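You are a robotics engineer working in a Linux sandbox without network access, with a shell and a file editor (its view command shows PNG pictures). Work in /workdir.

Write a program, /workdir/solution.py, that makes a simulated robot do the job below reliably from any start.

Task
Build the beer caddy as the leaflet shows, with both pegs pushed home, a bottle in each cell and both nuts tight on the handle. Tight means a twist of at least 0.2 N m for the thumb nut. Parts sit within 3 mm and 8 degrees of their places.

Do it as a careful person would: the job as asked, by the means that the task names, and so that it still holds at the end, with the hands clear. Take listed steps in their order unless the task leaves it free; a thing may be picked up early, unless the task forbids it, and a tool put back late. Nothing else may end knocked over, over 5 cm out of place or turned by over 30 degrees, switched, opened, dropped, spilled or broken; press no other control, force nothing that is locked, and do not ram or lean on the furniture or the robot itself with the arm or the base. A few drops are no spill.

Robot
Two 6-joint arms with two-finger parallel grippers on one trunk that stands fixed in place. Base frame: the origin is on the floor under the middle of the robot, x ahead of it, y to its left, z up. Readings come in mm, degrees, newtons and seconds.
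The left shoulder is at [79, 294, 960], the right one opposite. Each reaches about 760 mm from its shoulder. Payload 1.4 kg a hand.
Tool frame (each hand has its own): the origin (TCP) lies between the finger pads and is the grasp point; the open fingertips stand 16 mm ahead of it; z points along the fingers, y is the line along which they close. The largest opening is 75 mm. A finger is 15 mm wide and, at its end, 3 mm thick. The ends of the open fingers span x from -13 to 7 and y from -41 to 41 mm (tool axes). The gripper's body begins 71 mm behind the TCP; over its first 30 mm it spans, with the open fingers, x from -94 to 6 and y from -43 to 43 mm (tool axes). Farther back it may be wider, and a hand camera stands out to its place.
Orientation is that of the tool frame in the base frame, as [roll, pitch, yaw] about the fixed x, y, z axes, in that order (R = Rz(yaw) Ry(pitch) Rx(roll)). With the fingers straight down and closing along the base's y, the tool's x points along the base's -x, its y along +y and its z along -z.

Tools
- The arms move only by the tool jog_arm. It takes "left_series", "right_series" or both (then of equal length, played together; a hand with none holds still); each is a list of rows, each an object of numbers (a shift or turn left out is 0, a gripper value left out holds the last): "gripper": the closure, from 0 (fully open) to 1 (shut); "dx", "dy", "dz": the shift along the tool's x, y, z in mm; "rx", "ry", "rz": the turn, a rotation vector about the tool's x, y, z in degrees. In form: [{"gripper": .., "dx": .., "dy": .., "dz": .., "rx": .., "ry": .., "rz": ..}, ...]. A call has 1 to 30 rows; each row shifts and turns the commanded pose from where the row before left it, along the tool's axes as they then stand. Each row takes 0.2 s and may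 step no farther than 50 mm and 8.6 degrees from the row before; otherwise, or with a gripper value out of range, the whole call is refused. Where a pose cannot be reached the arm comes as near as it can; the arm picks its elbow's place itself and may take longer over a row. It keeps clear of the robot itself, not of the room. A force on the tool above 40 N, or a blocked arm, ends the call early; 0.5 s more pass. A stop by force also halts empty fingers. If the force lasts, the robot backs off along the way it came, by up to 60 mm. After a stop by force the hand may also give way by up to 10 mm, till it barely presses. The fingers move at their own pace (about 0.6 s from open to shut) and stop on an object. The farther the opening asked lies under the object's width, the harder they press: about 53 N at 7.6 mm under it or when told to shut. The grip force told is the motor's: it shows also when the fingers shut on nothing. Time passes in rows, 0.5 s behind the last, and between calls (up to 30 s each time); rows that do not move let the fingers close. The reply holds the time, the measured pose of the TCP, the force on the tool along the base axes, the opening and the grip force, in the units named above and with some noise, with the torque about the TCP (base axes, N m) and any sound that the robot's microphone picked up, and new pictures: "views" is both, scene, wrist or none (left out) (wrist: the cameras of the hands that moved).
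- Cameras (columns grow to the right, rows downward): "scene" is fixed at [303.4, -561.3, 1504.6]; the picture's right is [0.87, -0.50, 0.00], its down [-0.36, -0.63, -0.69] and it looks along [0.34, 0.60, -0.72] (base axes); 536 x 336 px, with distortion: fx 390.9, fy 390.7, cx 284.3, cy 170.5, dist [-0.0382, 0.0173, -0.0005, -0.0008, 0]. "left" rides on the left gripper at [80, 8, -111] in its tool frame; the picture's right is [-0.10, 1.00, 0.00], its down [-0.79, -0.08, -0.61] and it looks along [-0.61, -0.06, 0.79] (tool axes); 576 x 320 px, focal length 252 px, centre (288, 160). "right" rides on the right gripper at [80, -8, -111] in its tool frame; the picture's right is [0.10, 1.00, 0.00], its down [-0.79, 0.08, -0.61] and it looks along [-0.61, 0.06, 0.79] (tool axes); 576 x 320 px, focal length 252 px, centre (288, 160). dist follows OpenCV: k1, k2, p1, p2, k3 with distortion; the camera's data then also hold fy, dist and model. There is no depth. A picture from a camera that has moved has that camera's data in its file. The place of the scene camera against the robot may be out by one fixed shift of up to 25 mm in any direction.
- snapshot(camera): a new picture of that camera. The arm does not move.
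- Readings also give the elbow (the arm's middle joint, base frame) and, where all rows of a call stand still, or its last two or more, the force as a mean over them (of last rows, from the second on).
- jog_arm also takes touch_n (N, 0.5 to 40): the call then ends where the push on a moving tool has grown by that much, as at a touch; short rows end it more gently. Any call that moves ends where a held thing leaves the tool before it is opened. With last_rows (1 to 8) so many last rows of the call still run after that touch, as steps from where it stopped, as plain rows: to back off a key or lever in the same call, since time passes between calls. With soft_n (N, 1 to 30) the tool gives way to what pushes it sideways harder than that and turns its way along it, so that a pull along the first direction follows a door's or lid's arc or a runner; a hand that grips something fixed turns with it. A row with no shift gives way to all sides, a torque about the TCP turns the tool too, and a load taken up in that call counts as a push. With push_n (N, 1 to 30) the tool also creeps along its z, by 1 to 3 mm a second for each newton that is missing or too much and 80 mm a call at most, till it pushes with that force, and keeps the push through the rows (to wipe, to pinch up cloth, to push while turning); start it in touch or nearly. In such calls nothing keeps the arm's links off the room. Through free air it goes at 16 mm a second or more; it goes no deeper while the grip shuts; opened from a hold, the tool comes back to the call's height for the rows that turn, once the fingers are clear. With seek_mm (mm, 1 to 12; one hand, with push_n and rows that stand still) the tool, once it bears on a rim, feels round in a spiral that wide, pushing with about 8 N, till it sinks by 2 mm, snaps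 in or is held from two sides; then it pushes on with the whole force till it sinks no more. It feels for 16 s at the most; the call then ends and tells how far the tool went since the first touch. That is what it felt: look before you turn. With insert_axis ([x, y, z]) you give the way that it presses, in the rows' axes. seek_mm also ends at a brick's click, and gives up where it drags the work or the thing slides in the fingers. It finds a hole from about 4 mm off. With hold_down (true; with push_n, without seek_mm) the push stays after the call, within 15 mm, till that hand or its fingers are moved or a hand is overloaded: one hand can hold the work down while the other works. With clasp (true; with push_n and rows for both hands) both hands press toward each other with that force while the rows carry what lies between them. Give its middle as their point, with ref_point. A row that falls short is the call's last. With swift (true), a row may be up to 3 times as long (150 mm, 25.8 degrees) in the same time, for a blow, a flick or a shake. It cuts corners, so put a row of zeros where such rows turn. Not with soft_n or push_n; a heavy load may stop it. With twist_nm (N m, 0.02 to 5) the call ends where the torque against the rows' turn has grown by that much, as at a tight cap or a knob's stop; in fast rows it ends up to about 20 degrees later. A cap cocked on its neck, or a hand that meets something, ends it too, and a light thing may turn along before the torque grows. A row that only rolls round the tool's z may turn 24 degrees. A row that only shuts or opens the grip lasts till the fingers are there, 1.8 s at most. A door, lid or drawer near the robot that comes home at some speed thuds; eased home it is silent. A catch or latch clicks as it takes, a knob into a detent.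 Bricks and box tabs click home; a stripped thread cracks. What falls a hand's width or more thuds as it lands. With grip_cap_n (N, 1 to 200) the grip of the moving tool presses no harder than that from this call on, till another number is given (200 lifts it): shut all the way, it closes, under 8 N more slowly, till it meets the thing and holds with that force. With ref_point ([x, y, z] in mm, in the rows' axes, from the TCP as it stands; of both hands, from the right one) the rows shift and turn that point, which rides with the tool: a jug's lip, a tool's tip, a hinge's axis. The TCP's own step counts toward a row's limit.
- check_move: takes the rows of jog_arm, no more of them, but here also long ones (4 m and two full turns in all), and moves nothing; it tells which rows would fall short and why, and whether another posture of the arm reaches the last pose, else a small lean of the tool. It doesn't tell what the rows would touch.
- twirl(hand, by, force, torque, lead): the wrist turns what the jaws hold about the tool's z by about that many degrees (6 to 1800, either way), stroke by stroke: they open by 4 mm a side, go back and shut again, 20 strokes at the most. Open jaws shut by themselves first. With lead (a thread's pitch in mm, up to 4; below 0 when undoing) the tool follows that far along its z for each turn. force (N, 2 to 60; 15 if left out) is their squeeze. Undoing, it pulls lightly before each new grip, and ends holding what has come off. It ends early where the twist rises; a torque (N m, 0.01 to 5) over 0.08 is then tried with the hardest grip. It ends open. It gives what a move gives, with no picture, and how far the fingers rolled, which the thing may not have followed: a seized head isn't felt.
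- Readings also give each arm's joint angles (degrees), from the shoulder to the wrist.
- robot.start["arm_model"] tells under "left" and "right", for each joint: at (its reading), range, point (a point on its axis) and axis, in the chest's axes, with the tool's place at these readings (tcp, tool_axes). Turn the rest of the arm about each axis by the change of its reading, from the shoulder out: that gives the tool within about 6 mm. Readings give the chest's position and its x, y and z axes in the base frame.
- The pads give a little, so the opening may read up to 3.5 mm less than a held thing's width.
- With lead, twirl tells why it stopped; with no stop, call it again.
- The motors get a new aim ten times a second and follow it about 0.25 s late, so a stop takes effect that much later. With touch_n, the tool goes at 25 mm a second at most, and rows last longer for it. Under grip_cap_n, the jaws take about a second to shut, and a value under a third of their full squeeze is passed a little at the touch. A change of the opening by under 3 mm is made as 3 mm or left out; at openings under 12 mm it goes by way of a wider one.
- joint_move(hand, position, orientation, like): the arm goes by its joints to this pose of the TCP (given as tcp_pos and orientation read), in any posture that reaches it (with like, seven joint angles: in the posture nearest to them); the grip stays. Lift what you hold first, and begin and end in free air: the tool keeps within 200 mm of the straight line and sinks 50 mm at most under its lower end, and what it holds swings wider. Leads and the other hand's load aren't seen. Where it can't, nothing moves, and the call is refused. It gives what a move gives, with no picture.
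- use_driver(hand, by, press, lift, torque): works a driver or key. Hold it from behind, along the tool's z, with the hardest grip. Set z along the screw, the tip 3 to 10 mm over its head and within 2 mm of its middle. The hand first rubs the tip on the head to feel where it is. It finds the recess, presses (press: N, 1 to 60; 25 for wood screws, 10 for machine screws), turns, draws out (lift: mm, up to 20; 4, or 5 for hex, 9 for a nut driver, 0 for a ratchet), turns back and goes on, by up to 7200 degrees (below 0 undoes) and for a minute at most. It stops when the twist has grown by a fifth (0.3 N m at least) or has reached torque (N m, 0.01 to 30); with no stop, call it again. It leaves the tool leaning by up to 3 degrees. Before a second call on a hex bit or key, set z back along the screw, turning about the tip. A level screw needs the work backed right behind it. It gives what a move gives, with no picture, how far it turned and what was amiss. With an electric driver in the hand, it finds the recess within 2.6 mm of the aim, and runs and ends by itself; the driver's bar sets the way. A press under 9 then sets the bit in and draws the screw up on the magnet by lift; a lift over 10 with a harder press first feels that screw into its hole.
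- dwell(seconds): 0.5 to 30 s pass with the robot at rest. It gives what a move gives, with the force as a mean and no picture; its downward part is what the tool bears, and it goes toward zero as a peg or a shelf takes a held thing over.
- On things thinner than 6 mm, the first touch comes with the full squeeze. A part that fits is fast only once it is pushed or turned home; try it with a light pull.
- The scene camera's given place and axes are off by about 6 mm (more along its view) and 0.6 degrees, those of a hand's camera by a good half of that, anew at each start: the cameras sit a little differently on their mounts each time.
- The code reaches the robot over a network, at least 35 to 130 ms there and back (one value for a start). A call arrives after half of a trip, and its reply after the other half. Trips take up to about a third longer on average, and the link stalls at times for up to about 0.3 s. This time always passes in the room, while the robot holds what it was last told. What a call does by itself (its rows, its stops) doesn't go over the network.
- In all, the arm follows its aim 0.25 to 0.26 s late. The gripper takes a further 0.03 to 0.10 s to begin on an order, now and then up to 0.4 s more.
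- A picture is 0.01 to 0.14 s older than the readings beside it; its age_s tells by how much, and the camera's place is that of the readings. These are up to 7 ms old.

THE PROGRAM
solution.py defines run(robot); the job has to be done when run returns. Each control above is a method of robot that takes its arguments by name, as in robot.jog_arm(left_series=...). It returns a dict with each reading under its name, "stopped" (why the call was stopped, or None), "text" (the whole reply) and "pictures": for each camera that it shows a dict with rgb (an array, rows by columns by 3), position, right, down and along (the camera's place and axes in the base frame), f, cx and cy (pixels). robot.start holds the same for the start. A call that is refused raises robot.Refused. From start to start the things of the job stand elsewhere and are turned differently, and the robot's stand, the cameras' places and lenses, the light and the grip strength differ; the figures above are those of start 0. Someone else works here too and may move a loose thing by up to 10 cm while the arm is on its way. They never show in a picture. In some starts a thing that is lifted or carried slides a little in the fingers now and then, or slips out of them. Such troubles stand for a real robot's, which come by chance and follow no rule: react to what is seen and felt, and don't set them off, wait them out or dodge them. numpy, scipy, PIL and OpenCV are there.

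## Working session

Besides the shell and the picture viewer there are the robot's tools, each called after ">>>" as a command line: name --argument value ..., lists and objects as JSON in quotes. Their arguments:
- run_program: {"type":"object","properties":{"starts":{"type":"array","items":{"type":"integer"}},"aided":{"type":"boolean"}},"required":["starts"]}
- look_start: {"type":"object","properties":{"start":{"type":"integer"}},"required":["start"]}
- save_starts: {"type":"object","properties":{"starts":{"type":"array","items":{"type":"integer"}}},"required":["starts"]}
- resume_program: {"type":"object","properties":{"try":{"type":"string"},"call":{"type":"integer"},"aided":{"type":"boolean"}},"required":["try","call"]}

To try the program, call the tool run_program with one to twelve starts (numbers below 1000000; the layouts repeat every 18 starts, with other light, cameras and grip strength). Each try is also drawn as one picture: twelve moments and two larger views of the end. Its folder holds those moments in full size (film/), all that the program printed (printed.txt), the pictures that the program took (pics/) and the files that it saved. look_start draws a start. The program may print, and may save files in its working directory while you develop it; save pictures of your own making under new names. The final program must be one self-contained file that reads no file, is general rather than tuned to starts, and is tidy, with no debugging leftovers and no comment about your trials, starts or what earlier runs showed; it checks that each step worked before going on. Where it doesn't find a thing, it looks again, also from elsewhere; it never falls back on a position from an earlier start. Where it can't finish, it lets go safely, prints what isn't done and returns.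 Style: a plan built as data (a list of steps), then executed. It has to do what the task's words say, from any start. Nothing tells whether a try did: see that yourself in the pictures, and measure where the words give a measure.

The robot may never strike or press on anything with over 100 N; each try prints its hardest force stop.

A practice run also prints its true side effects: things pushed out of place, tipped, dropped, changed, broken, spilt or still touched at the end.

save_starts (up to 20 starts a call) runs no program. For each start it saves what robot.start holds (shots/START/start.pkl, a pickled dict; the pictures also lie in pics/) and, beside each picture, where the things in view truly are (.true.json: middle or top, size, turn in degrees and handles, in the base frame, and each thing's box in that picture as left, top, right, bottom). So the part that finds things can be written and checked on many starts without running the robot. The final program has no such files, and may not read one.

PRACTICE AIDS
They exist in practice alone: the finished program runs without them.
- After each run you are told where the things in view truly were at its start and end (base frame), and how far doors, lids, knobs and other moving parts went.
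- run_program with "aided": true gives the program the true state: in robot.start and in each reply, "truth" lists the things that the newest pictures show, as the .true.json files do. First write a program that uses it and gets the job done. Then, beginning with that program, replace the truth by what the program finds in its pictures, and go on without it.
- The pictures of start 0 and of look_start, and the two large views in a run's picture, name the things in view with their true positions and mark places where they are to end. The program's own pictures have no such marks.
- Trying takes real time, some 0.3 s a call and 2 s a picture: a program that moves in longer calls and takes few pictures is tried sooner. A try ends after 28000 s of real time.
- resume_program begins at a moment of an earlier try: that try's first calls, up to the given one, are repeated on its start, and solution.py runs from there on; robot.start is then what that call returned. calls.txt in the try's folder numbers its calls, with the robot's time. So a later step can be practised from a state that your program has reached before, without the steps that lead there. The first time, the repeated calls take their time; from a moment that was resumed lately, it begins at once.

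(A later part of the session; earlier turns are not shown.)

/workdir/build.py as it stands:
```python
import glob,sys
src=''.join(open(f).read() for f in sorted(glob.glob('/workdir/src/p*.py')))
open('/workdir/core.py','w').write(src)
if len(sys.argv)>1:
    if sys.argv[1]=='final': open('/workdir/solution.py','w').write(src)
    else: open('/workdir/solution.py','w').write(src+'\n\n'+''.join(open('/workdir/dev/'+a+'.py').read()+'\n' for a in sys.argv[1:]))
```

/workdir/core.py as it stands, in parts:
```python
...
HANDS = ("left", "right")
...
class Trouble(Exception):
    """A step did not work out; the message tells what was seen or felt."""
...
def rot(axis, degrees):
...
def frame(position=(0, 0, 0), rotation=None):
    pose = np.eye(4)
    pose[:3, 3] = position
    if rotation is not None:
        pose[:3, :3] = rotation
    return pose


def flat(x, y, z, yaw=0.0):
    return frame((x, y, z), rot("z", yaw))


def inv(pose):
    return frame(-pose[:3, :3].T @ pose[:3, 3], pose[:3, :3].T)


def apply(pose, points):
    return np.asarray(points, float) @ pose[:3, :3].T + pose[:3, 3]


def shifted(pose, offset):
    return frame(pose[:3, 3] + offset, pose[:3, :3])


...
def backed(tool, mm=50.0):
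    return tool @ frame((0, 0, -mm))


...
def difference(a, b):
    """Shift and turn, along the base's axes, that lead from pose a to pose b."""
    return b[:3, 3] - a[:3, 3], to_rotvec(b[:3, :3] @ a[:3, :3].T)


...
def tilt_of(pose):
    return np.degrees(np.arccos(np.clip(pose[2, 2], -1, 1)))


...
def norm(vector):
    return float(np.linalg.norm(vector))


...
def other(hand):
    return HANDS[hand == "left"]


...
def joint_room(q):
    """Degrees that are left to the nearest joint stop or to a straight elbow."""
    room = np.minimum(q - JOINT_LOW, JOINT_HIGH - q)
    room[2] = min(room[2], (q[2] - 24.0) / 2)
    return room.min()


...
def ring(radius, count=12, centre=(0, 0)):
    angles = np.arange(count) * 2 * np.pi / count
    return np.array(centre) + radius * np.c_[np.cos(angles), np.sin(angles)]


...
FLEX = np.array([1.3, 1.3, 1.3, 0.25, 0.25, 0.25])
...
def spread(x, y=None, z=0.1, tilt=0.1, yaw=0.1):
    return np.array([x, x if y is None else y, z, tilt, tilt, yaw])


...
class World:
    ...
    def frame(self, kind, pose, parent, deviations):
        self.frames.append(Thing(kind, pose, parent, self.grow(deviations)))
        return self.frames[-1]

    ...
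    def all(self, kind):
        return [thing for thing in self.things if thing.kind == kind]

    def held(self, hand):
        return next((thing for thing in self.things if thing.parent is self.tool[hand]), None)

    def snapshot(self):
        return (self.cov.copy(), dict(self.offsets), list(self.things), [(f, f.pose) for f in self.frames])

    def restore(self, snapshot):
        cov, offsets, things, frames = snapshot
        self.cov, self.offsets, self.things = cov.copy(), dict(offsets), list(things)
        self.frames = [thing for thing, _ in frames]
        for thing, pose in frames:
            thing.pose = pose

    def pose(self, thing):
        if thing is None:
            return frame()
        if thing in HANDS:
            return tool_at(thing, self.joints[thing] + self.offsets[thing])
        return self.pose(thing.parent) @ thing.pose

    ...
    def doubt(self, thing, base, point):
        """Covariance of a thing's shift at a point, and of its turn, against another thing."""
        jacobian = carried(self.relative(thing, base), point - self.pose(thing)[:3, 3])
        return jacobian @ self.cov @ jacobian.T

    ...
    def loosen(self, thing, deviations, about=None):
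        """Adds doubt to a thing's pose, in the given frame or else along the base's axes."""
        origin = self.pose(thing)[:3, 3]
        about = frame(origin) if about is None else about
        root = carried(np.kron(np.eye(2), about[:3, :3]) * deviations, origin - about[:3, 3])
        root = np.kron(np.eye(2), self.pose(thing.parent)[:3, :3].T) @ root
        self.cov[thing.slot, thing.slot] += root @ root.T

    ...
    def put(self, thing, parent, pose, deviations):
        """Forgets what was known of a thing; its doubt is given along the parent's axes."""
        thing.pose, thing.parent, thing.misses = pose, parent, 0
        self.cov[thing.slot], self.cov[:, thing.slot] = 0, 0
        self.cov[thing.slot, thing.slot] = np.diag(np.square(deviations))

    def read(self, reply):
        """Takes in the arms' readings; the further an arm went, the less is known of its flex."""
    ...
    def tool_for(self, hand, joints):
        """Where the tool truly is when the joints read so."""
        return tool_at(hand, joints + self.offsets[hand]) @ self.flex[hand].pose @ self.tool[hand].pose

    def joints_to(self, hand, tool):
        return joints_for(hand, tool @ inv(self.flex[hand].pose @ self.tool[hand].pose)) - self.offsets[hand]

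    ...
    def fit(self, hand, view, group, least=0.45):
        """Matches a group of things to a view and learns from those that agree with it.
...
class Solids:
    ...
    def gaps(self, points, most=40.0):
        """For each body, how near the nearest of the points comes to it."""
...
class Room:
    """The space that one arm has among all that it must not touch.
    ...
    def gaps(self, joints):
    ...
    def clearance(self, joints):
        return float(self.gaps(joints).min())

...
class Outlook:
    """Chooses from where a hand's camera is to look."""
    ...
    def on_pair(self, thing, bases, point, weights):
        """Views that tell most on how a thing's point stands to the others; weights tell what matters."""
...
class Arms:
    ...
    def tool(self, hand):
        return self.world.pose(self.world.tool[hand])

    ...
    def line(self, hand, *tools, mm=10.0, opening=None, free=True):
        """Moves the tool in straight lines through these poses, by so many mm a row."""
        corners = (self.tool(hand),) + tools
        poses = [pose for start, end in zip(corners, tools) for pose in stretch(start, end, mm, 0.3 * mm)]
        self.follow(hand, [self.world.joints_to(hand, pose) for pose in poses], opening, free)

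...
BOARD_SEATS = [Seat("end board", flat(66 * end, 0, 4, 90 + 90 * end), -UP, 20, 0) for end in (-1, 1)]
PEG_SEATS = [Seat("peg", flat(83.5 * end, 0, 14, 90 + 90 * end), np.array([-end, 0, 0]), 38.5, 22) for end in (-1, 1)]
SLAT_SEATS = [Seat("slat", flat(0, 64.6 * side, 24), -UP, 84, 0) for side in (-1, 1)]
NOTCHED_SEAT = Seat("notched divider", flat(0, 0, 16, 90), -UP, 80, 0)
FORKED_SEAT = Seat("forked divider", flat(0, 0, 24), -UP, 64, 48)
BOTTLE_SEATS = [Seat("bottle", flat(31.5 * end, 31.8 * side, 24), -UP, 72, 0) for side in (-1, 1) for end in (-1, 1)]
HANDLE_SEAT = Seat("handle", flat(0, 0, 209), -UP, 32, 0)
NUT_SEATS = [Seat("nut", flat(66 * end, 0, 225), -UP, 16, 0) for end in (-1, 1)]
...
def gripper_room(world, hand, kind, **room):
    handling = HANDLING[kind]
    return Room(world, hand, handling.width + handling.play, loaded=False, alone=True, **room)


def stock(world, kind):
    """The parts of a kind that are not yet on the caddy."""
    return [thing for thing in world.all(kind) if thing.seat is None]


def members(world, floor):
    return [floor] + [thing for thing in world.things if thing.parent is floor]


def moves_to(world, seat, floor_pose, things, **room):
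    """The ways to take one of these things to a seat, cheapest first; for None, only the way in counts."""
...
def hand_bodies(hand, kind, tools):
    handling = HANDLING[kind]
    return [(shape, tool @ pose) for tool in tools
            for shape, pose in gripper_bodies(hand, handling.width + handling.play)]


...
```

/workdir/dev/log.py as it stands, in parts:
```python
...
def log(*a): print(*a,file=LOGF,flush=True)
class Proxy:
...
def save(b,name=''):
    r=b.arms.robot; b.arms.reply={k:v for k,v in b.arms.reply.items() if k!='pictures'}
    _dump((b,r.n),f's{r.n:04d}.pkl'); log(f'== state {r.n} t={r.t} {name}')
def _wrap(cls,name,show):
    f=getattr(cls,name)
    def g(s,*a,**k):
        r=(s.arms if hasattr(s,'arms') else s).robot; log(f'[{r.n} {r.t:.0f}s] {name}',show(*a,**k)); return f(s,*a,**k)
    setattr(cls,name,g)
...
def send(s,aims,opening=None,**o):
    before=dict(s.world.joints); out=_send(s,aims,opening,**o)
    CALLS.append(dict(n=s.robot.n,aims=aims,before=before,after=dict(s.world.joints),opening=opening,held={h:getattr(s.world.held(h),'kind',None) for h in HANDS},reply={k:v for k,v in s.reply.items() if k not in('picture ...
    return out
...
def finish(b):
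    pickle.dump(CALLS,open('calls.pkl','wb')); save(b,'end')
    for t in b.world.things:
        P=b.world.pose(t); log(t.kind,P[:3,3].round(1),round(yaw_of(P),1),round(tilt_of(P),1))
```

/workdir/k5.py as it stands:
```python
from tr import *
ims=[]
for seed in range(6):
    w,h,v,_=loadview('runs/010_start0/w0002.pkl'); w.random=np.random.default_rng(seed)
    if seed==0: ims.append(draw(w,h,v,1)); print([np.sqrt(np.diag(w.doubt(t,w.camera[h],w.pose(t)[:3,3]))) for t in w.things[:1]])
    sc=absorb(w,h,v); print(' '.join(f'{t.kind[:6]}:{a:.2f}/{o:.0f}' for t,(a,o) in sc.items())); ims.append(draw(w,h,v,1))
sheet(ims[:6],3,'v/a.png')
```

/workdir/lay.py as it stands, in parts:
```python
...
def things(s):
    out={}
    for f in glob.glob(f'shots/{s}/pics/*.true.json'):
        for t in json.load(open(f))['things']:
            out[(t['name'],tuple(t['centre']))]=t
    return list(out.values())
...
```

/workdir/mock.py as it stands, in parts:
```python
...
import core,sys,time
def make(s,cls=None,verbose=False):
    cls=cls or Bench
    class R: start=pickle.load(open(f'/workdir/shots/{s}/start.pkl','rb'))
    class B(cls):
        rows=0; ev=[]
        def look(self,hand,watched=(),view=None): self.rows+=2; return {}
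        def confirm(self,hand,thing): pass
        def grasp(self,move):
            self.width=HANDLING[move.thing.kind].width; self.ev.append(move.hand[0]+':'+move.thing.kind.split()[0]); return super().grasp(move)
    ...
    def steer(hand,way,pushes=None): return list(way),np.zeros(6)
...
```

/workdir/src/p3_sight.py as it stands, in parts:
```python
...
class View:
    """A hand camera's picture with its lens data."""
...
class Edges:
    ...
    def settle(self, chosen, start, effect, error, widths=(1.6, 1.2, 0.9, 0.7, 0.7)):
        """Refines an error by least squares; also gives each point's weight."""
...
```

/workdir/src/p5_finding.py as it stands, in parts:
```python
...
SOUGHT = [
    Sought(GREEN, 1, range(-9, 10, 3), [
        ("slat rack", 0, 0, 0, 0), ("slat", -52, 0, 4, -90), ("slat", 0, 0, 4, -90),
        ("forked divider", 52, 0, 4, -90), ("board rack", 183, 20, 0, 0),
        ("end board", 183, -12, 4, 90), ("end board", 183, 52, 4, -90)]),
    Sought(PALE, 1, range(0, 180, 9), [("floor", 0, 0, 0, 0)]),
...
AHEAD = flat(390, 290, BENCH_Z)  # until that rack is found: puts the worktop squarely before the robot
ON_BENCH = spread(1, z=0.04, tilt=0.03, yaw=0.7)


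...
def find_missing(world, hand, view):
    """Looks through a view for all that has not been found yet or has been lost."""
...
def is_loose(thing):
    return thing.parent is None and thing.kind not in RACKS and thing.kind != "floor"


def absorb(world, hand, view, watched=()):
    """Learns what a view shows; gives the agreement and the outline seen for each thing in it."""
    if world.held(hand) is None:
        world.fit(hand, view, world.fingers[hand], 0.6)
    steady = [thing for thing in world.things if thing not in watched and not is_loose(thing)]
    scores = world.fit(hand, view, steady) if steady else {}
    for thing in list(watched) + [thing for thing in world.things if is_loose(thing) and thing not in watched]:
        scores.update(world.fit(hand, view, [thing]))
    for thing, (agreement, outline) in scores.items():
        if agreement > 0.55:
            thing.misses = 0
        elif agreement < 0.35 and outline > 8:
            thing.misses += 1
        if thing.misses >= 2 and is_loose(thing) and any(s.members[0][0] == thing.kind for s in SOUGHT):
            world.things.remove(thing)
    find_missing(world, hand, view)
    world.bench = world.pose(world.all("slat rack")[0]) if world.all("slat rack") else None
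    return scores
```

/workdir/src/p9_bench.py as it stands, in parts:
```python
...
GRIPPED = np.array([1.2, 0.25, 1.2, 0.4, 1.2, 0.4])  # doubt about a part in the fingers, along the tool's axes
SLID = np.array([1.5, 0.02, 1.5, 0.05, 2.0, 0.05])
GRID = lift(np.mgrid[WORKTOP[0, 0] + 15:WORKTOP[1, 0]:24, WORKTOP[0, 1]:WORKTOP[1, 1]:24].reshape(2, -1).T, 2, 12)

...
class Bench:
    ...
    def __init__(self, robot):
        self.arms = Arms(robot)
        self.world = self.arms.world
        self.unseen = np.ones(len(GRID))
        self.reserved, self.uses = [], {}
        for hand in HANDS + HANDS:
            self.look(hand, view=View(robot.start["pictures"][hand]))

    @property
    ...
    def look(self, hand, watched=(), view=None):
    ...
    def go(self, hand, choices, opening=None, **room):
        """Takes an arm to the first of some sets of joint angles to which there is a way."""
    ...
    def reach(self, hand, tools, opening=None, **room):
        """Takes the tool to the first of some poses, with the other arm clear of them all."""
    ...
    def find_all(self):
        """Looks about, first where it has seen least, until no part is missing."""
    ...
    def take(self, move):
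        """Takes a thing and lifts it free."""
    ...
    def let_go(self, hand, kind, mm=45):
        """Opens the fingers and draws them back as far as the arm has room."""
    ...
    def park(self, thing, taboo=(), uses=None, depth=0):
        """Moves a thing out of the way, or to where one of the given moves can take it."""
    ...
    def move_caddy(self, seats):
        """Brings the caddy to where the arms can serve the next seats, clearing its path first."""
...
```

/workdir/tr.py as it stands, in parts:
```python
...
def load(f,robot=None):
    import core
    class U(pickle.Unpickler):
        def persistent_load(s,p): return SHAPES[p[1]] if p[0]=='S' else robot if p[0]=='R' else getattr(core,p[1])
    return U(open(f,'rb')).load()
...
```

```bash
cd /workdir && python - <<'E'
import re
p='src/p5_finding.py'; s=open(p).read()
a=s.index('def absorb(')
s=s[:a]+'''def root_of(world, thing):
    """The thing on the bench, or in a hand, that carries this one."""
    return root_of(world, thing.parent) if thing.parent in world.things else thing


def mean_score(scores, things):
    """The mean agreement of some things, and the amount of their outline."""
    agreement, outline = np.array([(0, 1e-6)] + [scores[thing] for thing in things if thing in scores]).T
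    return np.average(agreement, weights=outline), outline.sum()


def unsettle(world, root, mm):
    """Allows that a thing has slid by so much, on the bench or between the fingers."""
    if root.parent is None:
        world.loosen(root, ON_BENCH * [mm, mm, 1, 1, 1, mm])
    else:
        world.loosen(root, SLID * mm / 2, world.pose(root.parent))


def fit_widely(world, hand, view, group):
    """Fits a group; what agrees badly is tried again with more doubt, and the better fit is kept."""
    before, families = world.snapshot(), {}
    for thing in group:
        families.setdefault(root_of(world, thing), []).append(thing)
    scores = world.fit(hand, view, group)
    for mm in (4, 12):
        poor = [root for root, family in families.items()
                for agreement, outline in [mean_score(scores, family)] if agreement < 0.58 and outline > 8]
        if not poor:
            break
        best, doubted = world.snapshot(), sum((families[root] for root in poor), [])
        world.restore(before)
        world.loosen(world.flex[hand], FLEX * mm / 6)
        for root in poor:
            unsettle(world, root, mm)
        wider = world.fit(hand, view, group)
        if (mean_score(wider, doubted)[0] > max(mean_score(scores, doubted)[0] + 0.1, 0.5)
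                and mean_score(wider, group)[0] > mean_score(scores, group)[0]):
            scores = wider
        else:
            world.restore(best)
    return scores


def absorb(world, hand, view, watched=()):
    """Learns what a view shows; gives the agreement and the outline seen for each thing in it."""
    if world.held(hand) is None:
        world.fit(hand, view, world.fingers[hand], 0.6)
    steady = [thing for thing in world.things if thing not in watched and not is_loose(thing)]
    scores = fit_widely(world, hand, view, steady) if steady else {}
    for thing in list(watched) + [thing for thing in world.things if is_loose(thing) and thing not in watched]:
        scores.update(fit_widely(world, hand, view, [thing]))
    for thing, (agreement, outline) in scores.items():
        if agreement > 0.5:
            thing.misses = 0
        elif agreement < 0.33 and outline > 8:
            thing.misses += 1
        if thing.misses >= 2 and is_loose(thing) and any(s.members[0][0] == thing.kind for s in SOUGHT):
            world.things.remove(thing)
    find_missing(world, hand, view)
    world.bench = world.pose(world.all("slat rack")[0]) if world.all("slat rack") else None
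    return scores
'''
s=s.replace('''ON_BENCH = spread(1, z=0.04, tilt=0.03, yaw=0.7)
''','''ON_BENCH = spread(1, z=0.04, tilt=0.03, yaw=0.7)  # how a thing slides on the bench
SLID = np.array([1.5, 0.02, 1.5, 0.05, 2.0, 0.05])  # how it slides between the fingers, along the tool's axes
''')
open(p,'w').write(s)
p='src/p9_bench.py'; s=open(p).read()
s=s.replace("SLID = np.array([1.5, 0.02, 1.5, 0.05, 2.0, 0.05])\n","")
open(p,'w').write(s)
E
python build.py && OMP_NUM_THREADS=1 python k5.py; cat t6.py
```

```text
[array([4.52, 3.94, 2.95, 0.43, 0.74, 0.45])]
slat r:0.95/58 slat:0.88/43 forked:0.83/51 board :0.14/44 end bo:0.78/38 end bo:0.81/69 floor:0.78/110
slat r:0.95/58 slat:0.88/43 forked:0.83/51 board :0.14/44 end bo:0.78/38 end bo:0.81/69 floor:0.78/110
slat r:0.95/58 slat:0.88/43 forked:0.83/51 board :0.14/44 end bo:0.78/38 end bo:0.81/69 floor:0.78/110
slat r:0.95/58 slat:0.88/43 forked:0.83/51 board :0.14/44 end bo:0.78/38 end bo:0.81/69 floor:0.78/110
slat r:0.95/58 slat:0.88/43 forked:0.83/51 board :0.14/44 end bo:0.78/38 end bo:0.81/69 floor:0.78/110
slat r:0.95/58 slat:0.88/43 forked:0.83/51 board :0.14/44 end bo:0.78/38 end bo:0.81/69 floor:0.78/110
from tr import *
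import time
ims=[]
for s in range(18):
    r=pickle.load(open(f'shots/{s}/start.pkl','rb')); w=World(); w.read(r); t=time.time()
    for h in HANDS:
        v=View(r['pictures'][h]); absorb(w,h,v)
    print(s,'%.1f'%(time.time()-t),compare(w,truth(s)))
```

View /workdir/v/a.png

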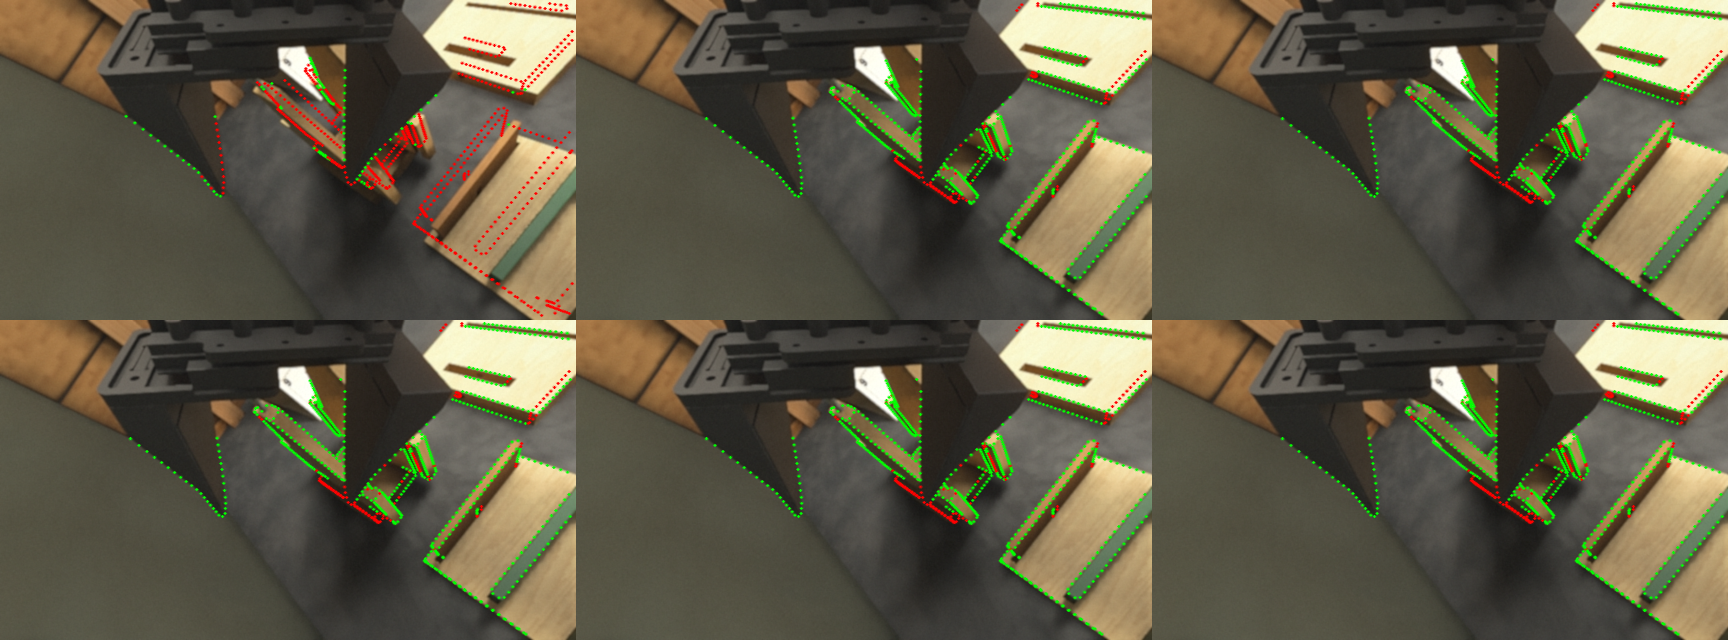

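```bash
cd /workdir && python - <<'E'
p='src/p9_bench.py'; s=open(p).read()
s=s.replace('''        for hand in HANDS + HANDS:
            self.look(hand, view=View(robot.start["pictures"][hand]))
''','''        views = {hand: View(robot.start["pictures"][hand]) for hand in HANDS}
        for hand in HANDS:
            self.look(hand, view=views[hand])
        find_missing(self.world, "left", views["left"])
''')
open(p,'w').write(s)
E
cat > src/pa_fitting.py <<'E'


# ---------------------------------------------------------------- leading parts into their seats

# How a part is led in. It goes corner first: lead is that corner. profile has rows of (mm still to
# go, dip of the x side, dip of the y side, yaw); gates are where it may catch on a rim.
Course = namedtuple("Course", "lead profile gates")
COURSES = {
    "end board": Course((6, 40, 0), [(8, 0, 0, 0), (17, 6, 3, 0)], (20,)),
    "slat": Course((64.5, 4, 0), [(70, 0, 0, 0), (79, 1.5, 7, 0)], (84,)),
    "notched divider": Course((59.5, 3, 0), [(1, 0, 0, 0), (6, 1.2, 7, 0), (14, 1.2, 7, 0), (66, 1.2, 0, 0),
                                             (76, 1.2, 0, 16)], (80, 8)),
    "forked divider": Course((0, 3, 0), [(54, 0, 0, 0), (62, 0, 5, 0), (69, 0, 5, 0), (80, 0, 0, 28)], (64,)),
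    "bottle": Course((27, 0, 0), [(54, 0, 0, 0), (62, 3, 0, 0)], (72, 64)),
    "handle": Course((66, 0, 0), [(20, 0, 0, 0), (27, 1.5, 0, 0)], (32,)),
    "nut": Course((0, 0, 0), [(0, 0, 0, 0)], (16,)),
    "peg": Course((30, 0, 0), [(0, 0, 0, 0)], (38.5,)),
}
WOBBLE = np.array([0.15, 0.15, 0.03, 0.15, 0.5, 0.1])  # of a board in its mortise, along its own axes


class Way:
    """The poses, in the floor's frame, through which a part goes to its seat."""

    def __init__(self, seat, pose, signs):
        self.seat, self.home, self.signs, self.course = seat, pose, np.array(signs), COURSES[seat.kind]
        self.lead = np.array(self.course.lead) * [*signs[:2], 1]

    def pose(self, togo, shift=np.zeros(3), swing=0.0):
        levels, *angles = np.array(self.course.profile).T
        dip_x, dip_y, yaw = self.signs * [np.interp(togo, levels, column) for column in angles]
        dipped = frame(self.lead, rot("z", swing) @ rot("y", dip_x) @ rot("x", -dip_y)) @ frame(-self.lead)
        return shifted(self.home @ flat(0, 0, 0, yaw) @ dipped, shift - togo * self.seat.way)

    def togo(self, pose):
        return float((apply(self.home, self.lead) - apply(pose, self.lead)) @ self.seat.way)


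class Fitter(Bench):
    """Brings parts to the caddy and fits them."""

    def on_floor(self, thing):
        return inv(self.world.pose(self.floor)) @ self.world.pose(thing)

    def tool_to(self, thing, pose):
        """The tool's pose that has a held thing at a pose in the floor's frame."""
        return self.world.pose(self.floor) @ pose @ inv(thing.pose)

    def touched(self):
        """Allows that a touch has shifted the caddy and rocked its boards."""
        unsettle(self.world, self.floor, 0.7)
        for thing in members(self.world, self.floor):
            if thing.kind == "end board":
                self.world.loosen(thing, WOBBLE, self.world.pose(thing))

    def best_way(self, hand, thing, seat, pose):
        """Of the corners that may go first, the one that leaves the arm most room."""
        room = gripper_room(self.world, hand, seat.kind)
        ways = [Way(seat, pose, signs) for signs in itertools.product((1, -1), repeat=3)]

        def cost(way):
            levels = [seat.entry + 20] + [row[0] for row in way.course.profile]
            joints = [self.world.joints_to(hand, self.tool_to(thing, way.pose(togo))) for togo in levels]
            return sum(4 / max(joint_room(q) + 2, 0.1) + 6 / max(room.clearance(q) + 2, 0.1) for q in joints)

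        return min(ways, key=cost)

    def watch(self, hand, thing, way, within=0.3, most=3):
        """Lets the free hand look until it is known closely how the held thing stands to the caddy."""
        world, eye, weights = self.world, other(hand), np.array([1, 1, 0.6, 0.3, 0.3, 0.8])
        tools = [self.tool_to(thing, way.pose(togo)) for togo in (way.seat.entry, way.seat.release)]
        keep_clear = hand_bodies(hand, thing.kind, tools + [backed(tools[-1])])
        for _ in range(most):
            point = apply(world.pose(thing), way.lead)
            views = Outlook(world, eye, extra=keep_clear).on_pair(thing, members(world, self.floor), point, weights)
            self.go(eye, views)
            self.look(eye, [thing])
            if np.sqrt(np.diag(world.doubt(thing, self.floor, point)) @ weights ** 2 / 3) < within:
                return

    def press(self, hand, thing, way, steps):
        """Leads a held thing through steps of (mm to go, shift, swing, force); gives how far it has yet to go."""
        world, turn = self.world, self.world.pose(self.floor)[:3, :3]
        point = apply(thing.pose, way.lead * (thing.kind == "peg"))
        joints = [world.joints_to(hand, self.tool_to(thing, way.pose(*step[:3]))) for step in steps]
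        stop = self.arms.send({hand: self.arms.steer(hand, joints, [(point, turn @ step[3]) for step in steps])[0]})
        if stop:
            raise Trouble(f"the {hand} arm was stopped: {stop}")
        return way.togo(self.on_floor(thing))

    def lead_in(self, hand, thing, way):
        """Advances a held thing, feeling round wherever it catches; tells whether it got to its place."""
        seat, still = way.seat, np.zeros(3)
        across = np.linalg.svd(seat.way[None])[2][1:]
        togo, stride, effort = way.togo(self.on_floor(thing)), 4.0, 0
        while effort < 6:
            if togo < seat.release + 1:
                return True
            goal = max([togo - stride, seat.release] + [gate - 4 for gate in way.course.gates if gate < togo - 1])
            if effort == 0:
                levels = np.linspace(togo, goal, int((togo - goal) / 3) + 3)[1:]
                steps = [(level, still, 0, 0.5 * seat.way) for level in levels]
            else:
                goal, force = max(togo - 2, seat.release), (1 + 0.3 * effort) * seat.way
                steps = [(goal, 0.6 * effort * side, 0.4 * effort * np.sin(0.3 * turn), force + 0.25 * effort * side)
                         for turn in range(1, 21) for side in [ring(1, 8)[turn % 8] @ across]]
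                steps += [(goal, still, 0, force)]
            before, togo = togo, self.press(hand, thing, way, steps + steps[-1:])
            went = before - togo > max(0.5 * (before - goal), 2 if effort else 0)
            stride, effort = (min(2 * stride, 20), 0) if went else (4.0, effort + 1)
        return False

    def fit(self, move, seat):
        """Carries the held thing of a move to its seat and leads it in."""
        world, arms, hand, thing = self.world, self.arms, move.hand, move.thing
        way = self.best_way(hand, thing, seat, inv(world.pose(self.floor)) @ move.give.pose)
        self.reach(hand, [self.tool_to(thing, way.pose(togo)) for togo in (seat.entry + 20, seat.release)])
        for _ in range(3):
            world.loosen(thing, SLID, arms.tool(hand))
            self.look(hand)
            self.watch(hand, thing, way)
            for gap in (8, 3):
                arms.line(hand, self.tool_to(thing, way.pose(seat.entry + gap)), mm=4)
                self.look(other(hand), [thing])
            arms.settle(hand, self.tool_to(thing, way.pose(seat.entry + 2)), 0.8)
            done = self.lead_in(hand, thing, way)
            self.touched()
            if done:
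                return way
            togo = way.togo(self.on_floor(thing))
            arms.line(hand, *(self.tool_to(thing, way.pose(level)) for level in np.linspace(togo, seat.entry + 15, 6)),
                      mm=5, free=False)
        raise Trouble(f"the {thing.kind} does not go into its place")

    def leave(self, hand, thing, way):
        """Lets go of a thing at its seat."""
        self.world.put(thing, self.floor, way.home, spread(0.3, z=1.0, tilt=0.7, yaw=0.3))
        thing.seat = way.seat
        self.let_go(hand, thing.kind)
        self.look(other(hand), [thing])

    def choose(self, seat, seats):
        """A move to a seat; loose things are put out of its way, and the caddy is moved if need be."""
        world = self.world
        for _ in range(12):
            self.find_all()
            site, things = world.pose(self.floor), stock(world, seat.kind)
            moves = moves_to(world, seat, site, things)
            if moves:
                blockers = moves[0].take.blockers + moves[0].give.blockers
                if not blockers:
                    return moves[0]
                self.park(blockers[0], hand_bodies(moves[0].hand, seat.kind, moves[0].take.tools + moves[0].give.tools))
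                continue
            uses = moves_to(world, seat, site, [None], ignore=things)
            if uses and is_loose(things[0]):
                self.park(min(things, key=lambda thing: norm(world.pose(thing)[:3, 3] - site[:3, 3])), uses=uses)
            else:
                self.move_caddy(seats)
        raise Trouble(f"no way was found to bring the {seat.kind} to its place")

    def add(self, seat, seats):
        """Takes a part and fits it to its seat."""
        for _ in range(8):
            try:
                move = self.choose(seat, seats)
                self.take(move)
                return self.leave(move.hand, move.thing, self.fit(move, seat))
            except Changed as change:
                print("Planning anew:", change)
        raise Trouble(f"the {seat.kind} could not be taken")
E
cat >> dev/log.py <<'E'
_wrap(Fitter,'fit',lambda m,s:(m.hand,s.kind))
_wrap(Fitter,'leave',lambda h,t,w:(h,t.kind))
def rel(s,thing,way):
    P=s.on_floor(thing); togo=way.togo(P); Q=way.pose(togo); d=apply(P,way.lead)-apply(Q,way.lead); t=difference(Q,P)[1]
    sd=np.sqrt(np.diag(s.world.doubt(thing,s.floor,apply(s.world.pose(thing),way.lead))))
    return f'togo {togo:.1f} off {d.round(1)} turn {t.round(1)} sd {sd.round(2)}'
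_press=Fitter.press
def press(s,hand,thing,way,steps):
    out=_press(s,hand,thing,way,steps)
    log(f'      press {s.arms.robot.n} rows {len(steps)} goal {steps[-1][0]:.1f} f {norm(steps[-1][3]):.1f} ->',rel(s,thing,way).split(' sd')[0],'F',s.arms.force(hand))
    if os.environ.get('PEEK',PEEK): s.look(other(hand),[thing]); log('        seen',rel(s,thing,way))
    return out
PEEK=False
Fitter.press=press
_lead=Fitter.lead_in
def lead_in(s,hand,thing,way):
    log('   lead_in',way.signs,rel(s,thing,way)); return _lead(s,hand,thing,way)
Fitter.lead_in=lead_in
_watch=Fitter.watch
def watch(s,hand,thing,way,*a,**k):
    log('   before watch',rel(s,thing,way)); _watch(s,hand,thing,way,*a,**k); log('   after watch',rel(s,thing,way))
Fitter.watch=watch
SEATS=BOARD_SEATS+PEG_SEATS+SLAT_SEATS+[NOTCHED_SEAT,FORKED_SEAT]+BOTTLE_SEATS+[HANDLE_SEAT]+NUT_SEATS
E
cat > dev/e2.py <<'E'
def run(robot):
    t=time.time(); b=Fitter(Proxy(robot))
    try:
        b.find_all(); b.move_caddy(SEATS); save(b,'floor')
        for i in range(2):
            b.add(SEATS[i],SEATS[i:]); save(b,'seat %d'%i)
    except Exception as e: log(traceback.format_exc()); print('FAILED',e)
    finish(b); print('real %.0f cpu %.0f sim %.0f'%(time.time()-t,time.process_time(),b.arms.robot.t))
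E
python build.py log e2; python -c "
import json;print(json.load(open('shots/0/pics/000_scene.true.json'))['things'][0])"; ls shots/0/pics
cat > m2.py <<'E'
from mock import *
for s in eval(sys.argv[1]):
    b=make(s,Fitter); t=time.time()
    try:
        b.move_caddy(SEATS)
        for i in range(int(sys.argv[2])): b.add(SEATS[i],SEATS[i:])
    except (Trouble,Changed) as e: print('FAIL',e)
    print(s,'%.0fs cpu, %.0fs sim'%(time.time()-t,b.rows*.2),*b.ev,flush=True)
E
OMP_NUM_THREADS=1 python m2.py "[0,2]" 2
```

```text
{'name': 'caddy floor', 'centre': [545.0, 105.0, 752.0], 'size': [184.0, 160.0, 24.0], 'yaw': -95.0, 'tilt': 0, 'foot_top_z': [740.0, 764.0], 'box': [199, 142, 283, 215]}
000_left.json
000_left.png
000_left.true.json
000_right.json
000_right.png
000_right.true.json
000_scene.json
000_scene.png
000_scene.true.json
FAIL there is no place for the caddy that the arms can reach
0 0s cpu, 1s sim
FAIL there is no place for the caddy that the arms can reach
2 0s cpu, 1s sim
```

```bash
cd /workdir && sed -i 's/^def make(s,cls=None,verbose=False):/core.find_missing=lambda *a:None\ndef make(s,cls=None,verbose=False):/' mock.py && OMP_NUM_THREADS=1 python m2.py "[0,2]" 2
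```

```text
FAIL the left arm has no free way
0 18s cpu, 64s sim l:handle l:floor l:end
FAIL the left arm has no free way
2 18s cpu, 93s sim l:handle l:nut r:floor l:end
```

```bash
cd /workdir && cat > m3.py <<'E'
from mock import *
import traceback
b=make(int(sys.argv[1]),Fitter)
_way=Room.way
def way(s,a,g,margin=22.):
    try: return _way(s,a,g,margin)
    except NoWay:
        names=[t.kind for t in s.things]+['x%d'%i for i in range(20)]
        for q in(a,g):
            gp=s.gaps(q); T=s.world.tool_for(s.hand,q); print(q,T[:3,3],[(names[i],round(gp[i],1)) for i in np.argsort(gp)[:4]], tilt_of(T@s.load[0][1]) if s.load else 0)
        raise
Room.way=way
try:
    b.move_caddy(SEATS)
    for i in range(int(sys.argv[2])): b.add(SEATS[i],SEATS[i:])
except Exception: traceback.print_exc(limit=-5)
print(b.ev)
E
OMP_NUM_THREADS=1 python m3.py 0 2
```

```text
[-0.97 36.58 61.01 47.41 89.44 -0.8 ] [589.84 308.   977.02] [('board rack', np.float64(25.4)), ('slat rack', np.float64(40.0)), ('slat', np.float64(40.0)), ('slat', np.float64(40.0))] 0.0
[112.42 161.59  13.76 -32.82  99.13  21.38] [-43.49  21.51 254.16] [('x9', np.float64(-188.8)), ('slat rack', np.float64(40.0)), ('slat', np.float64(40.0)), ('slat', np.float64(40.0))] 6.70574911848159
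[-0.97 36.58 61.01 47.41 89.44 -0.8 ] [589.84 308.   977.02] [('board rack', np.float64(25.4)), ('slat rack', np.float64(40.0)), ('slat', np.float64(40.0)), ('slat', np.float64(40.0))] 0.0
[112.42 161.59  13.76 -32.82  99.13  21.38] [-43.49  21.51 254.16] [('x9', np.float64(-188.8)), ('slat rack', np.float64(40.0)), ('slat', np.float64(40.0)), ('slat', np.float64(40.0))] 6.70574911848159
['l:handle', 'l:floor', 'l:end']Traceback (most recent call last):
  File "/workdir/core.py", line 1749, in reach
    self.arms.travel(hand, joints[0], opening, **room)
    ~~~~~~~~~~~~~~~~^^^^^^^^^^^^^^^^^^^^^^^^^^^^^^^^^^
  File "/workdir/core.py", line 1431, in travel
    corners = Room(self.world, hand, widest, **room).way(self.world.joints[hand], joints)
  File "/workdir/m3.py", line 6, in way
    try: return _way(s,a,g,margin)
                ~~~~^^^^^^^^^^^^^^
  File "/workdir/core.py", line 1214, in way
    raise NoWay(f"the {self.hand} arm has no free way")
core.NoWay: the left arm has no free way

During handling of the above exception, another exception occurred:

Traceback (most recent call last):
  File "/workdir/core.py", line 2022, in fit
    self.reach(hand, [self.tool_to(thing, way.pose(togo)) for togo in (seat.entry + 20, seat.release)])
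    ~~~~~~~~~~^^^^^^^^^^^^^^^^^^^^^^^^^^^^^^^^^^^^^^^^^^^^^^^^^^^^^^^^^^^^^^^^^^^^^^^^^^^^^^^^^^^^^^^^^
  File "/workdir/core.py", line 1752, in reach
    self.arms.travel(hand, joints[0], opening, **room)
    ~~~~~~~~~~~~~~~~^^^^^^^^^^^^^^^^^^^^^^^^^^^^^^^^^^
  File "/workdir/core.py", line 1431, in travel
    corners = Room(self.world, hand, widest, **room).way(self.world.joints[hand], joints)
  File "/workdir/m3.py", line 6, in way
    try: return _way(s,a,g,margin)
                ~~~~^^^^^^^^^^^^^^
  File "/workdir/core.py", line 1214, in way
    raise NoWay(f"the {self.hand} arm has no free way")
core.NoWay: the left arm has no free way
```

```bash
cd /workdir && sed -i 's/way = self.best_way(hand, thing, seat, inv(world.pose(self.floor)) @ move.give.pose)/way = self.best_way(hand, thing, seat, move.give.pose)/' src/pa_fitting.py && python build.py log e2 && OMP_NUM_THREADS=1 python m2.py "[0,2]" 2
```

```text
0 22s cpu, 142s sim l:handle l:floor l:end l:end
2 23s cpu, 165s sim l:handle l:nut r:floor l:end l:end
```

>>> run_program --starts '[0,2]'

```text
start 0: the program ran to its end; ended at 172 s after 86 calls; force stops 0; side effects: none; picture: runs/011_start0/film.png
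truly, at the start (base frame, mm): caddy floor middle [545.0, 105.0, 752.0], turned -95.0 degrees; end board middle [595.0, 372.0, 862.0], turned -90.0 degrees; locking peg middle [488.0, -77.0, 749.0], turned -64.0 degrees; side slat middle [360.0, 320.0, 780.0], turned -90.0 degrees; end board middle [595.0, 308.0, 862.0], turned 90.0 degrees; locking peg middle [337.0, -39.0, 749.0], turned -96.0 degrees; side slat middle [412.0, 320.0, 780.0], turned -90.0 degrees; notched divider middle [415.0, -205.0, 780.0], turned 0.0 degrees; forked divider middle [464.0, 320.0, 776.0], turned -90.0 degrees; handle bar middle [408.0, 45.0, 748.0], turned -93.0 degrees; stubby bottle middle [608.0, -130.0, 824.0], turned -159.0 degrees; stubby bottle middle [684.0, 173.0, 824.0], turned 79.0 degrees; stubby bottle middle [772.0, -205.0, 824.0], turned -4.0 degrees; stubby bottle middle [610.0, -219.0, 824.0], turned -113.0 degrees; thumb nut middle [649.0, -59.0, 747.0], turned 141.0 degrees; thumb nut middle [367.0, -151.0, 747.0], turned -162.0 degrees
truly, at the end (base frame, mm): caddy floor middle [385.0, 115.0, 752.0], turned -60.0 degrees; end board middle [352.0, 172.0, 863.0], turned -60.0 degrees; locking peg middle [488.0, -77.0, 749.0], turned -64.0 degrees; side slat middle [360.0, 320.0, 780.0], turned -90.0 degrees; end board middle [418.0, 58.0, 862.0], turned 120.0 degrees; locking peg middle [337.0, -39.0, 749.0], turned -96.0 degrees; side slat middle [412.0, 320.0, 780.0], turned -90.0 degrees; notched divider middle [415.0, -205.0, 780.0], turned 0.0 degrees; forked divider middle [464.0, 320.0, 776.0], turned -90.0 degrees; handle bar middle [470.0, 464.0, 748.0], turned 13.0 degrees; stubby bottle middle [608.0, -130.0, 824.0], turned -159.0 degrees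; stubby bottle middle [684.0, 173.0, 824.0], turned 79.0 degrees; stubby bottle middle [772.0, -205.0, 824.0], turned -4.0 degrees; stubby bottle middle [610.0, -219.0, 824.0], turned -113.0 degrees; thumb nut middle [649.0, -59.0, 747.0], turned 141.0 degrees; thumb nut middle [367.0, -151.0, 747.0], turned -162.0 degrees
real 199 cpu 23 sim 171

start 2: the program ran to its end; ended at 97 s after 35 calls; force stops 0; side effects: none; picture: runs/011_start2/film.png
truly, at the start (base frame, mm): caddy floor middle [535.0, 9.0, 752.0], turned -177.0 degrees; end board middle [595.0, 272.0, 862.0], turned -90.0 degrees; locking peg middle [474.0, -229.0, 749.0], turned -107.0 degrees; side slat middle [360.0, 220.0, 780.0], turned -90.0 degrees; end board middle [595.0, 208.0, 862.0], turned 90.0 degrees; locking peg middle [403.0, -201.0, 749.0], turned -63.0 degrees; side slat middle [412.0, 220.0, 780.0], turned -90.0 degrees; notched divider middle [415.0, -305.0, 780.0], turned 0.0 degrees; forked divider middle [464.0, 220.0, 776.0], turned -90.0 degrees; handle bar middle [402.0, -116.0, 748.0], turned 179.0 degrees; stubby bottle middle [649.0, -204.0, 824.0], turned -34.0 degrees; stubby bottle middle [634.0, -344.0, 824.0], turned -158.0 degrees; stubby bottle middle [549.0, -174.0, 824.0], turned -92.0 degrees; stubby bottle middle [549.0, -336.0, 824.0], turned 92.0 degrees; thumb nut middle [539.0, -239.0, 747.0], turned 119.0 degrees; thumb nut middle [368.0, 23.0, 747.0], turned -7.0 degrees
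truly, at the end (base frame, mm): caddy floor middle [535.0, 9.0, 752.0], turned -177.0 degrees; end board middle [595.0, 272.0, 862.0], turned -90.0 degrees; locking peg middle [474.0, -229.0, 749.0], turned -107.0 degrees; side slat middle [360.0, 220.0, 780.0], turned -90.0 degrees; end board middle [595.0, 208.0, 862.0], turned 90.0 degrees; locking peg middle [403.0, -201.0, 749.0], turned -63.0 degrees; side slat middle [412.0, 220.0, 780.0], turned -90.0 degrees; notched divider middle [415.0, -305.0, 780.0], turned 0.0 degrees; forked divider middle [464.0, 220.0, 776.0], turned -90.0 degrees; handle bar middle [402.0, -116.0, 748.0], turned 179.0 degrees; stubby bottle middle [649.0, -204.0, 824.0], turned -34.0 degrees; stubby bottle middle [634.0, -344.0, 824.0], turned -158.0 degrees; stubby bottle middle [549.0, -174.0, 824.0], turned -92.0 degrees; stubby bottle middle [549.0, -336.0, 824.0], turned 92.0 degrees; thumb nut middle [539.0, -239.0, 747.0], turned 119.0 degrees; thumb nut middle [368.0, 23.0, 747.0], turned -7.0 degrees
FAILED not found: nut
real 106 cpu 16 sim 97
```

```bash
cd /workdir && sed -n '/== state .* floor/,/== state .* end/p' runs/011_start0/log.txt | cut -c1-200; grep look runs/011_start2/log.txt | cut -c1-150
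```

```text
== state 33 t=78.1 floor
[33 78s] grasp ('left', 'end board', array([613., 300., 744.]), np.float64(1.7))
      move 34 left rows 16 err [0.  1.  1.1] [ 0.1 -0.   0.2] F [ 0.5 -0.3  1.5] w 30.7
   look 35 left 0.1s end bo:0.85/118 nut:0.40/6 | missing
      move 36 left rows 5 err [-1.   0.6 -0.4] [-0.  -0.1  0.2] F [-2.5 -0.4 -1.7] w 30.7
   look 37 left 0.1s end bo:0.59/75 | missing
      move 38 left rows 6 err [ 0.4 -1.2 -0.8] [-0.  -0.  -0.3] F [-1.5  0.7  0.3] w 30.7
      move 40 left rows 8 err [-0.3 -0.3 -1.4] [0.  0.2 0. ] F [-3.5 -0.4 -2.2] w 11.6
   look 41 left 0.1s end bo:0.85/115 | missing
[41 90s] fit ('left', 'end board')
      move 42 left rows 22 err [ 1.5 -2.2  0.2] [-0.4 -0.2 -0.2] F [ 0.5 -1.9 -0.9] w 11.6
   look 43 left 0.1s end bo:0.84/115 | missing
   before watch togo 40.2 off [-3.  -0.1  0. ] turn [ 0.5  0.2 -0.2] sd [1.76 0.96 0.37 0.25 0.46 0.13]
      move 44 right rows 15 err [-0.1 -0.7  0.8] [ 0.1 -0.3 -0.1] F [-0.1 -0.5  0.9] w 75.0
   look 45 right 0.1s end bo:0.89/73 | missing
   after watch togo 40.5 off [-2.6  3.3  0. ] turn [ 0.4  0.2 -0.2] sd [0.16 0.28 0.15 0.07 0.08 0.09]
      move 46 left rows 4 err [-0.1  0.6 -0.3] [-0.   0.4 -0.1] F [ 1.5 -0.8 -1.1] w 11.6
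   look 47 right 0.1s end bo:0.93/86 | missing
      move 48 left rows 2 err [-0.8  0.1 -0.4] [-0.1  0.3 -0.1] F [ 0.6 -1.2 -0.5] w 11.6
   look 49 right 0.1s end bo:0.94/92 | missing
      move 50 left rows 1 err [-0.8 -0.5  0.6] [-0.1  0.2 -0. ] F [-0.1 -1.  -1.2] w 11.6
      move 51 left rows 1 err [-0.4 -0.6  0.8] [ 0.   0.1 -0.1] F [ 1.3  0.  -0.4] w 11.6
      move 52 left rows 1 err [-0.7 -0.1 -1.1] [-0.1  0.   0.2] F [ 1.6 -1.3 -1.3] w 11.6
   lead_in [1 1 1] togo 20.9 off [0.  0.9 0. ] turn [0.1 0.  0.2] sd [0.27 0.39 0.24 0.1  0.08 0.11]
      press 53 rows 4 goal 16.9 f 0.5 -> togo 17.1 off [-0.5 -0.2  0. ] turn [ 0.  -0.   0.1] F [-0.3 -0.7 -0.4]
      press 54 rows 5 goal 9.1 f 0.5 -> togo 7.1 off [-0.7 -0.5  0. ] turn [-0.5  0.7 -0.1] F [-1.5  1.8 -2.1]
      press 55 rows 5 goal 0.0 f 0.5 -> togo 1.1 off [-0.9 -0.4  0. ] turn [-0.1  0.2 -0.1] F [ 0.7 -0.5  3. ]
      press 56 rows 3 goal 0.0 f 0.5 -> togo 1.1 off [-1.1 -0.2  0. ] turn [-0.1  0.2  0. ] F [-1.3  0.8  1.6]
      press 57 rows 22 goal 0.0 f 1.3 -> togo 1.2 off [-0.9 -0.6  0. ] turn [ 0.   0.4 -0.1] F [ 1.5 -0.4 -1.8]
      press 58 rows 22 goal 0.0 f 1.6 -> togo 1.1 off [-2.1  0.9  0. ] turn [ 0.   0.3 -0.3] F [ 0.9  0.2 -1.3]
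      press 59 rows 22 goal 0.0 f 1.9 -> togo 1.0 off [-2.3  0.8  0. ] turn [-0.1  0.4 -0.2] F [ 0.2  0.2 -1. ]
[59 129s] leave ('left', 'end board')
      move 61 left rows 6 err [-0.1 -1.5  0.2] [-0.1 -0.  -0.3] F [ 0.7 -0.1 -0.7] w 29.5
   look 62 right 0.1s end bo:0.87/83 | missing
== state 62 t=132.2 seat 0
[62 132s] grasp ('left', 'end board', array([613., 363., 744.]), np.float64(1.7))
      move 63 left rows 24 err [ 1.2 -0.1 -2.3] [-0.   0.   0.5] F [ 0.1 -0.8 -0.3] w 29.5
   look 64 left 0.1s end bo:0.78/62 | missing
      move 65 left rows 4 err [ 0.4 -0.8 -1.4] [-0.1  0.3  0.1] F [-1.3 -0.6  0. ] w 29.5
   look 66 left 0.1s end bo:0.63/60 | missing
      move 67 left rows 5 err [ 0.4  0.6 -0.6] [-0.  0. -0.] F [-1.5 -0.2 -0.5] w 29.5
      move 69 left rows 8 err [-0.4  0.3 -2.7] [0.  0.1 0.1] F [-0.4  0.3 -1. ] w 11.6
   look 70 left 0.1s end bo:0.81/57 | missing
[70 146s] fit ('left', 'end board')
      move 71 left rows 23 err [ 0.7  0.3 -0.2] [ 0.  -0.1 -0.2] F [ 1.1 -1.  -1.2] w 11.6
   look 72 left 0.1s slat r:0.59/14 board :0.58/19 end bo:0.79/52 | missing
   before watch togo 40.7 off [-0.5 -7.8  0. ] turn [-1.9  0.3 -0.4] sd [1.85 0.96 0.36 0.26 0.48 0.15]
      move 73 right rows 16 err [-1.2 -1.4 -2.1] [-0.1  0.4  0.2] F [-1.5 -1.6 -0.6] w 75.0
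   look 74 right 0.2s end bo:0.86/128 | missing
   after watch togo 40.4 off [1.2 0.8 0. ] turn [-0.1  0.  -0.4] sd [0.28 0.37 0.37 0.11 0.08 0.13]
      move 75 left rows 4 err [0.2 0.6 1.7] [-0.1 -0.2 -0.2] F [-1.  -0.5  0.1] w 11.6
   look 76 right 0.1s end bo:0.87/131 | missing
      move 77 left rows 2 err [-1.   0.7 -0.4] [ 0.1  0.1 -0.1] F [-0.5  0.6 -0.7] w 11.6
   look 78 right 0.1s end bo:0.86/135 | missing
      move 79 left rows 1 err [ 1.2 -0.7  0.2] [-0.1 -0.1 -0.1] F [ 0.1  1.5 -0.4] w 11.6
      move 80 left rows 1 err [-0.   0.8 -0.1] [ 0.   0.1 -0.1] F [ 0.5 -1.2 -0.3] w 11.6
   lead_in [-1 -1  1] togo 21.9 off [ 1.  -0.3  0. ] turn [ 0.  -0.1 -0.1] sd [0.25 0.37 0.31 0.1  0.07 0.1 ]
      press 81 rows 4 goal 17.9 f 0.5 -> togo 17.9 off [0.5 1.1 0. ] turn [ 0.  -0.1  0. ] F [0.6 0.3 0.1]
      press 82 rows 5 goal 9.9 f 0.5 -> togo 8.9 off [0.3 0.5 0. ] turn [-0.4  0.6 -0.3] F [-0.4  0.6 -1. ]
      press 83 rows 5 goal 0.0 f 0.5 -> togo 0.5 off [ 0.4 -0.1  0. ] turn [ 0.2 -0.2  0.2] F [-0.6  0.2  0.8]
[83 168s] leave ('left', 'end board')
      move 85 left rows 7 err [-0.4 -0.3 -2.2] [ 0.   0.2 -0.1] F [-0.1  0.4 -1.1] w 29.5
   look 86 right 0.1s end bo:0.88/123 | missing
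== state 86 t=171.3 seat 1
== state 86 t=171.3 end
   look 0 left 1.8s  | missing notched divider bottle nut
   look 0 right 0.3s  | missing notched divider bottle nut
   look 3 left 0.2s  | missing notched divider bottle nut
   look 5 right 0.3s  | missing bottle nut
   look 7 left 0.1s board :0.23/32 | missing bottle nut
   look 9 left 0.1s board :0.09/20 | missing bottle nut
   look 12 right 0.2s bottle:0.58/45 | missing nut
   look 15 left 0.1s  | missing nut
   look 17 right 0.3s slat:0.59/30 peg:0.47/23 peg:0.56/24 bottle:0.58/24 | missing nut
   look 19 right 0.2s divide:0.58/19 peg:0.56/41 | missing nut
   look 22 right 0.1s divide:0.59/27 bottle:0.52/4 | missing nut
   look 24 right 0.1s  | missing nut
   look 26 left 0.1s board :0.31/36 | missing nut
   look 28 right 0.2s peg:0.50/15 nut:0.52/13 | missing nut
   look 30 right 0.1s nut:0.47/5 | missing nut
   look 32 right 0.2s  | missing nut
   look 35 left 0.1s bottle:0.41/4 | missing nut
```

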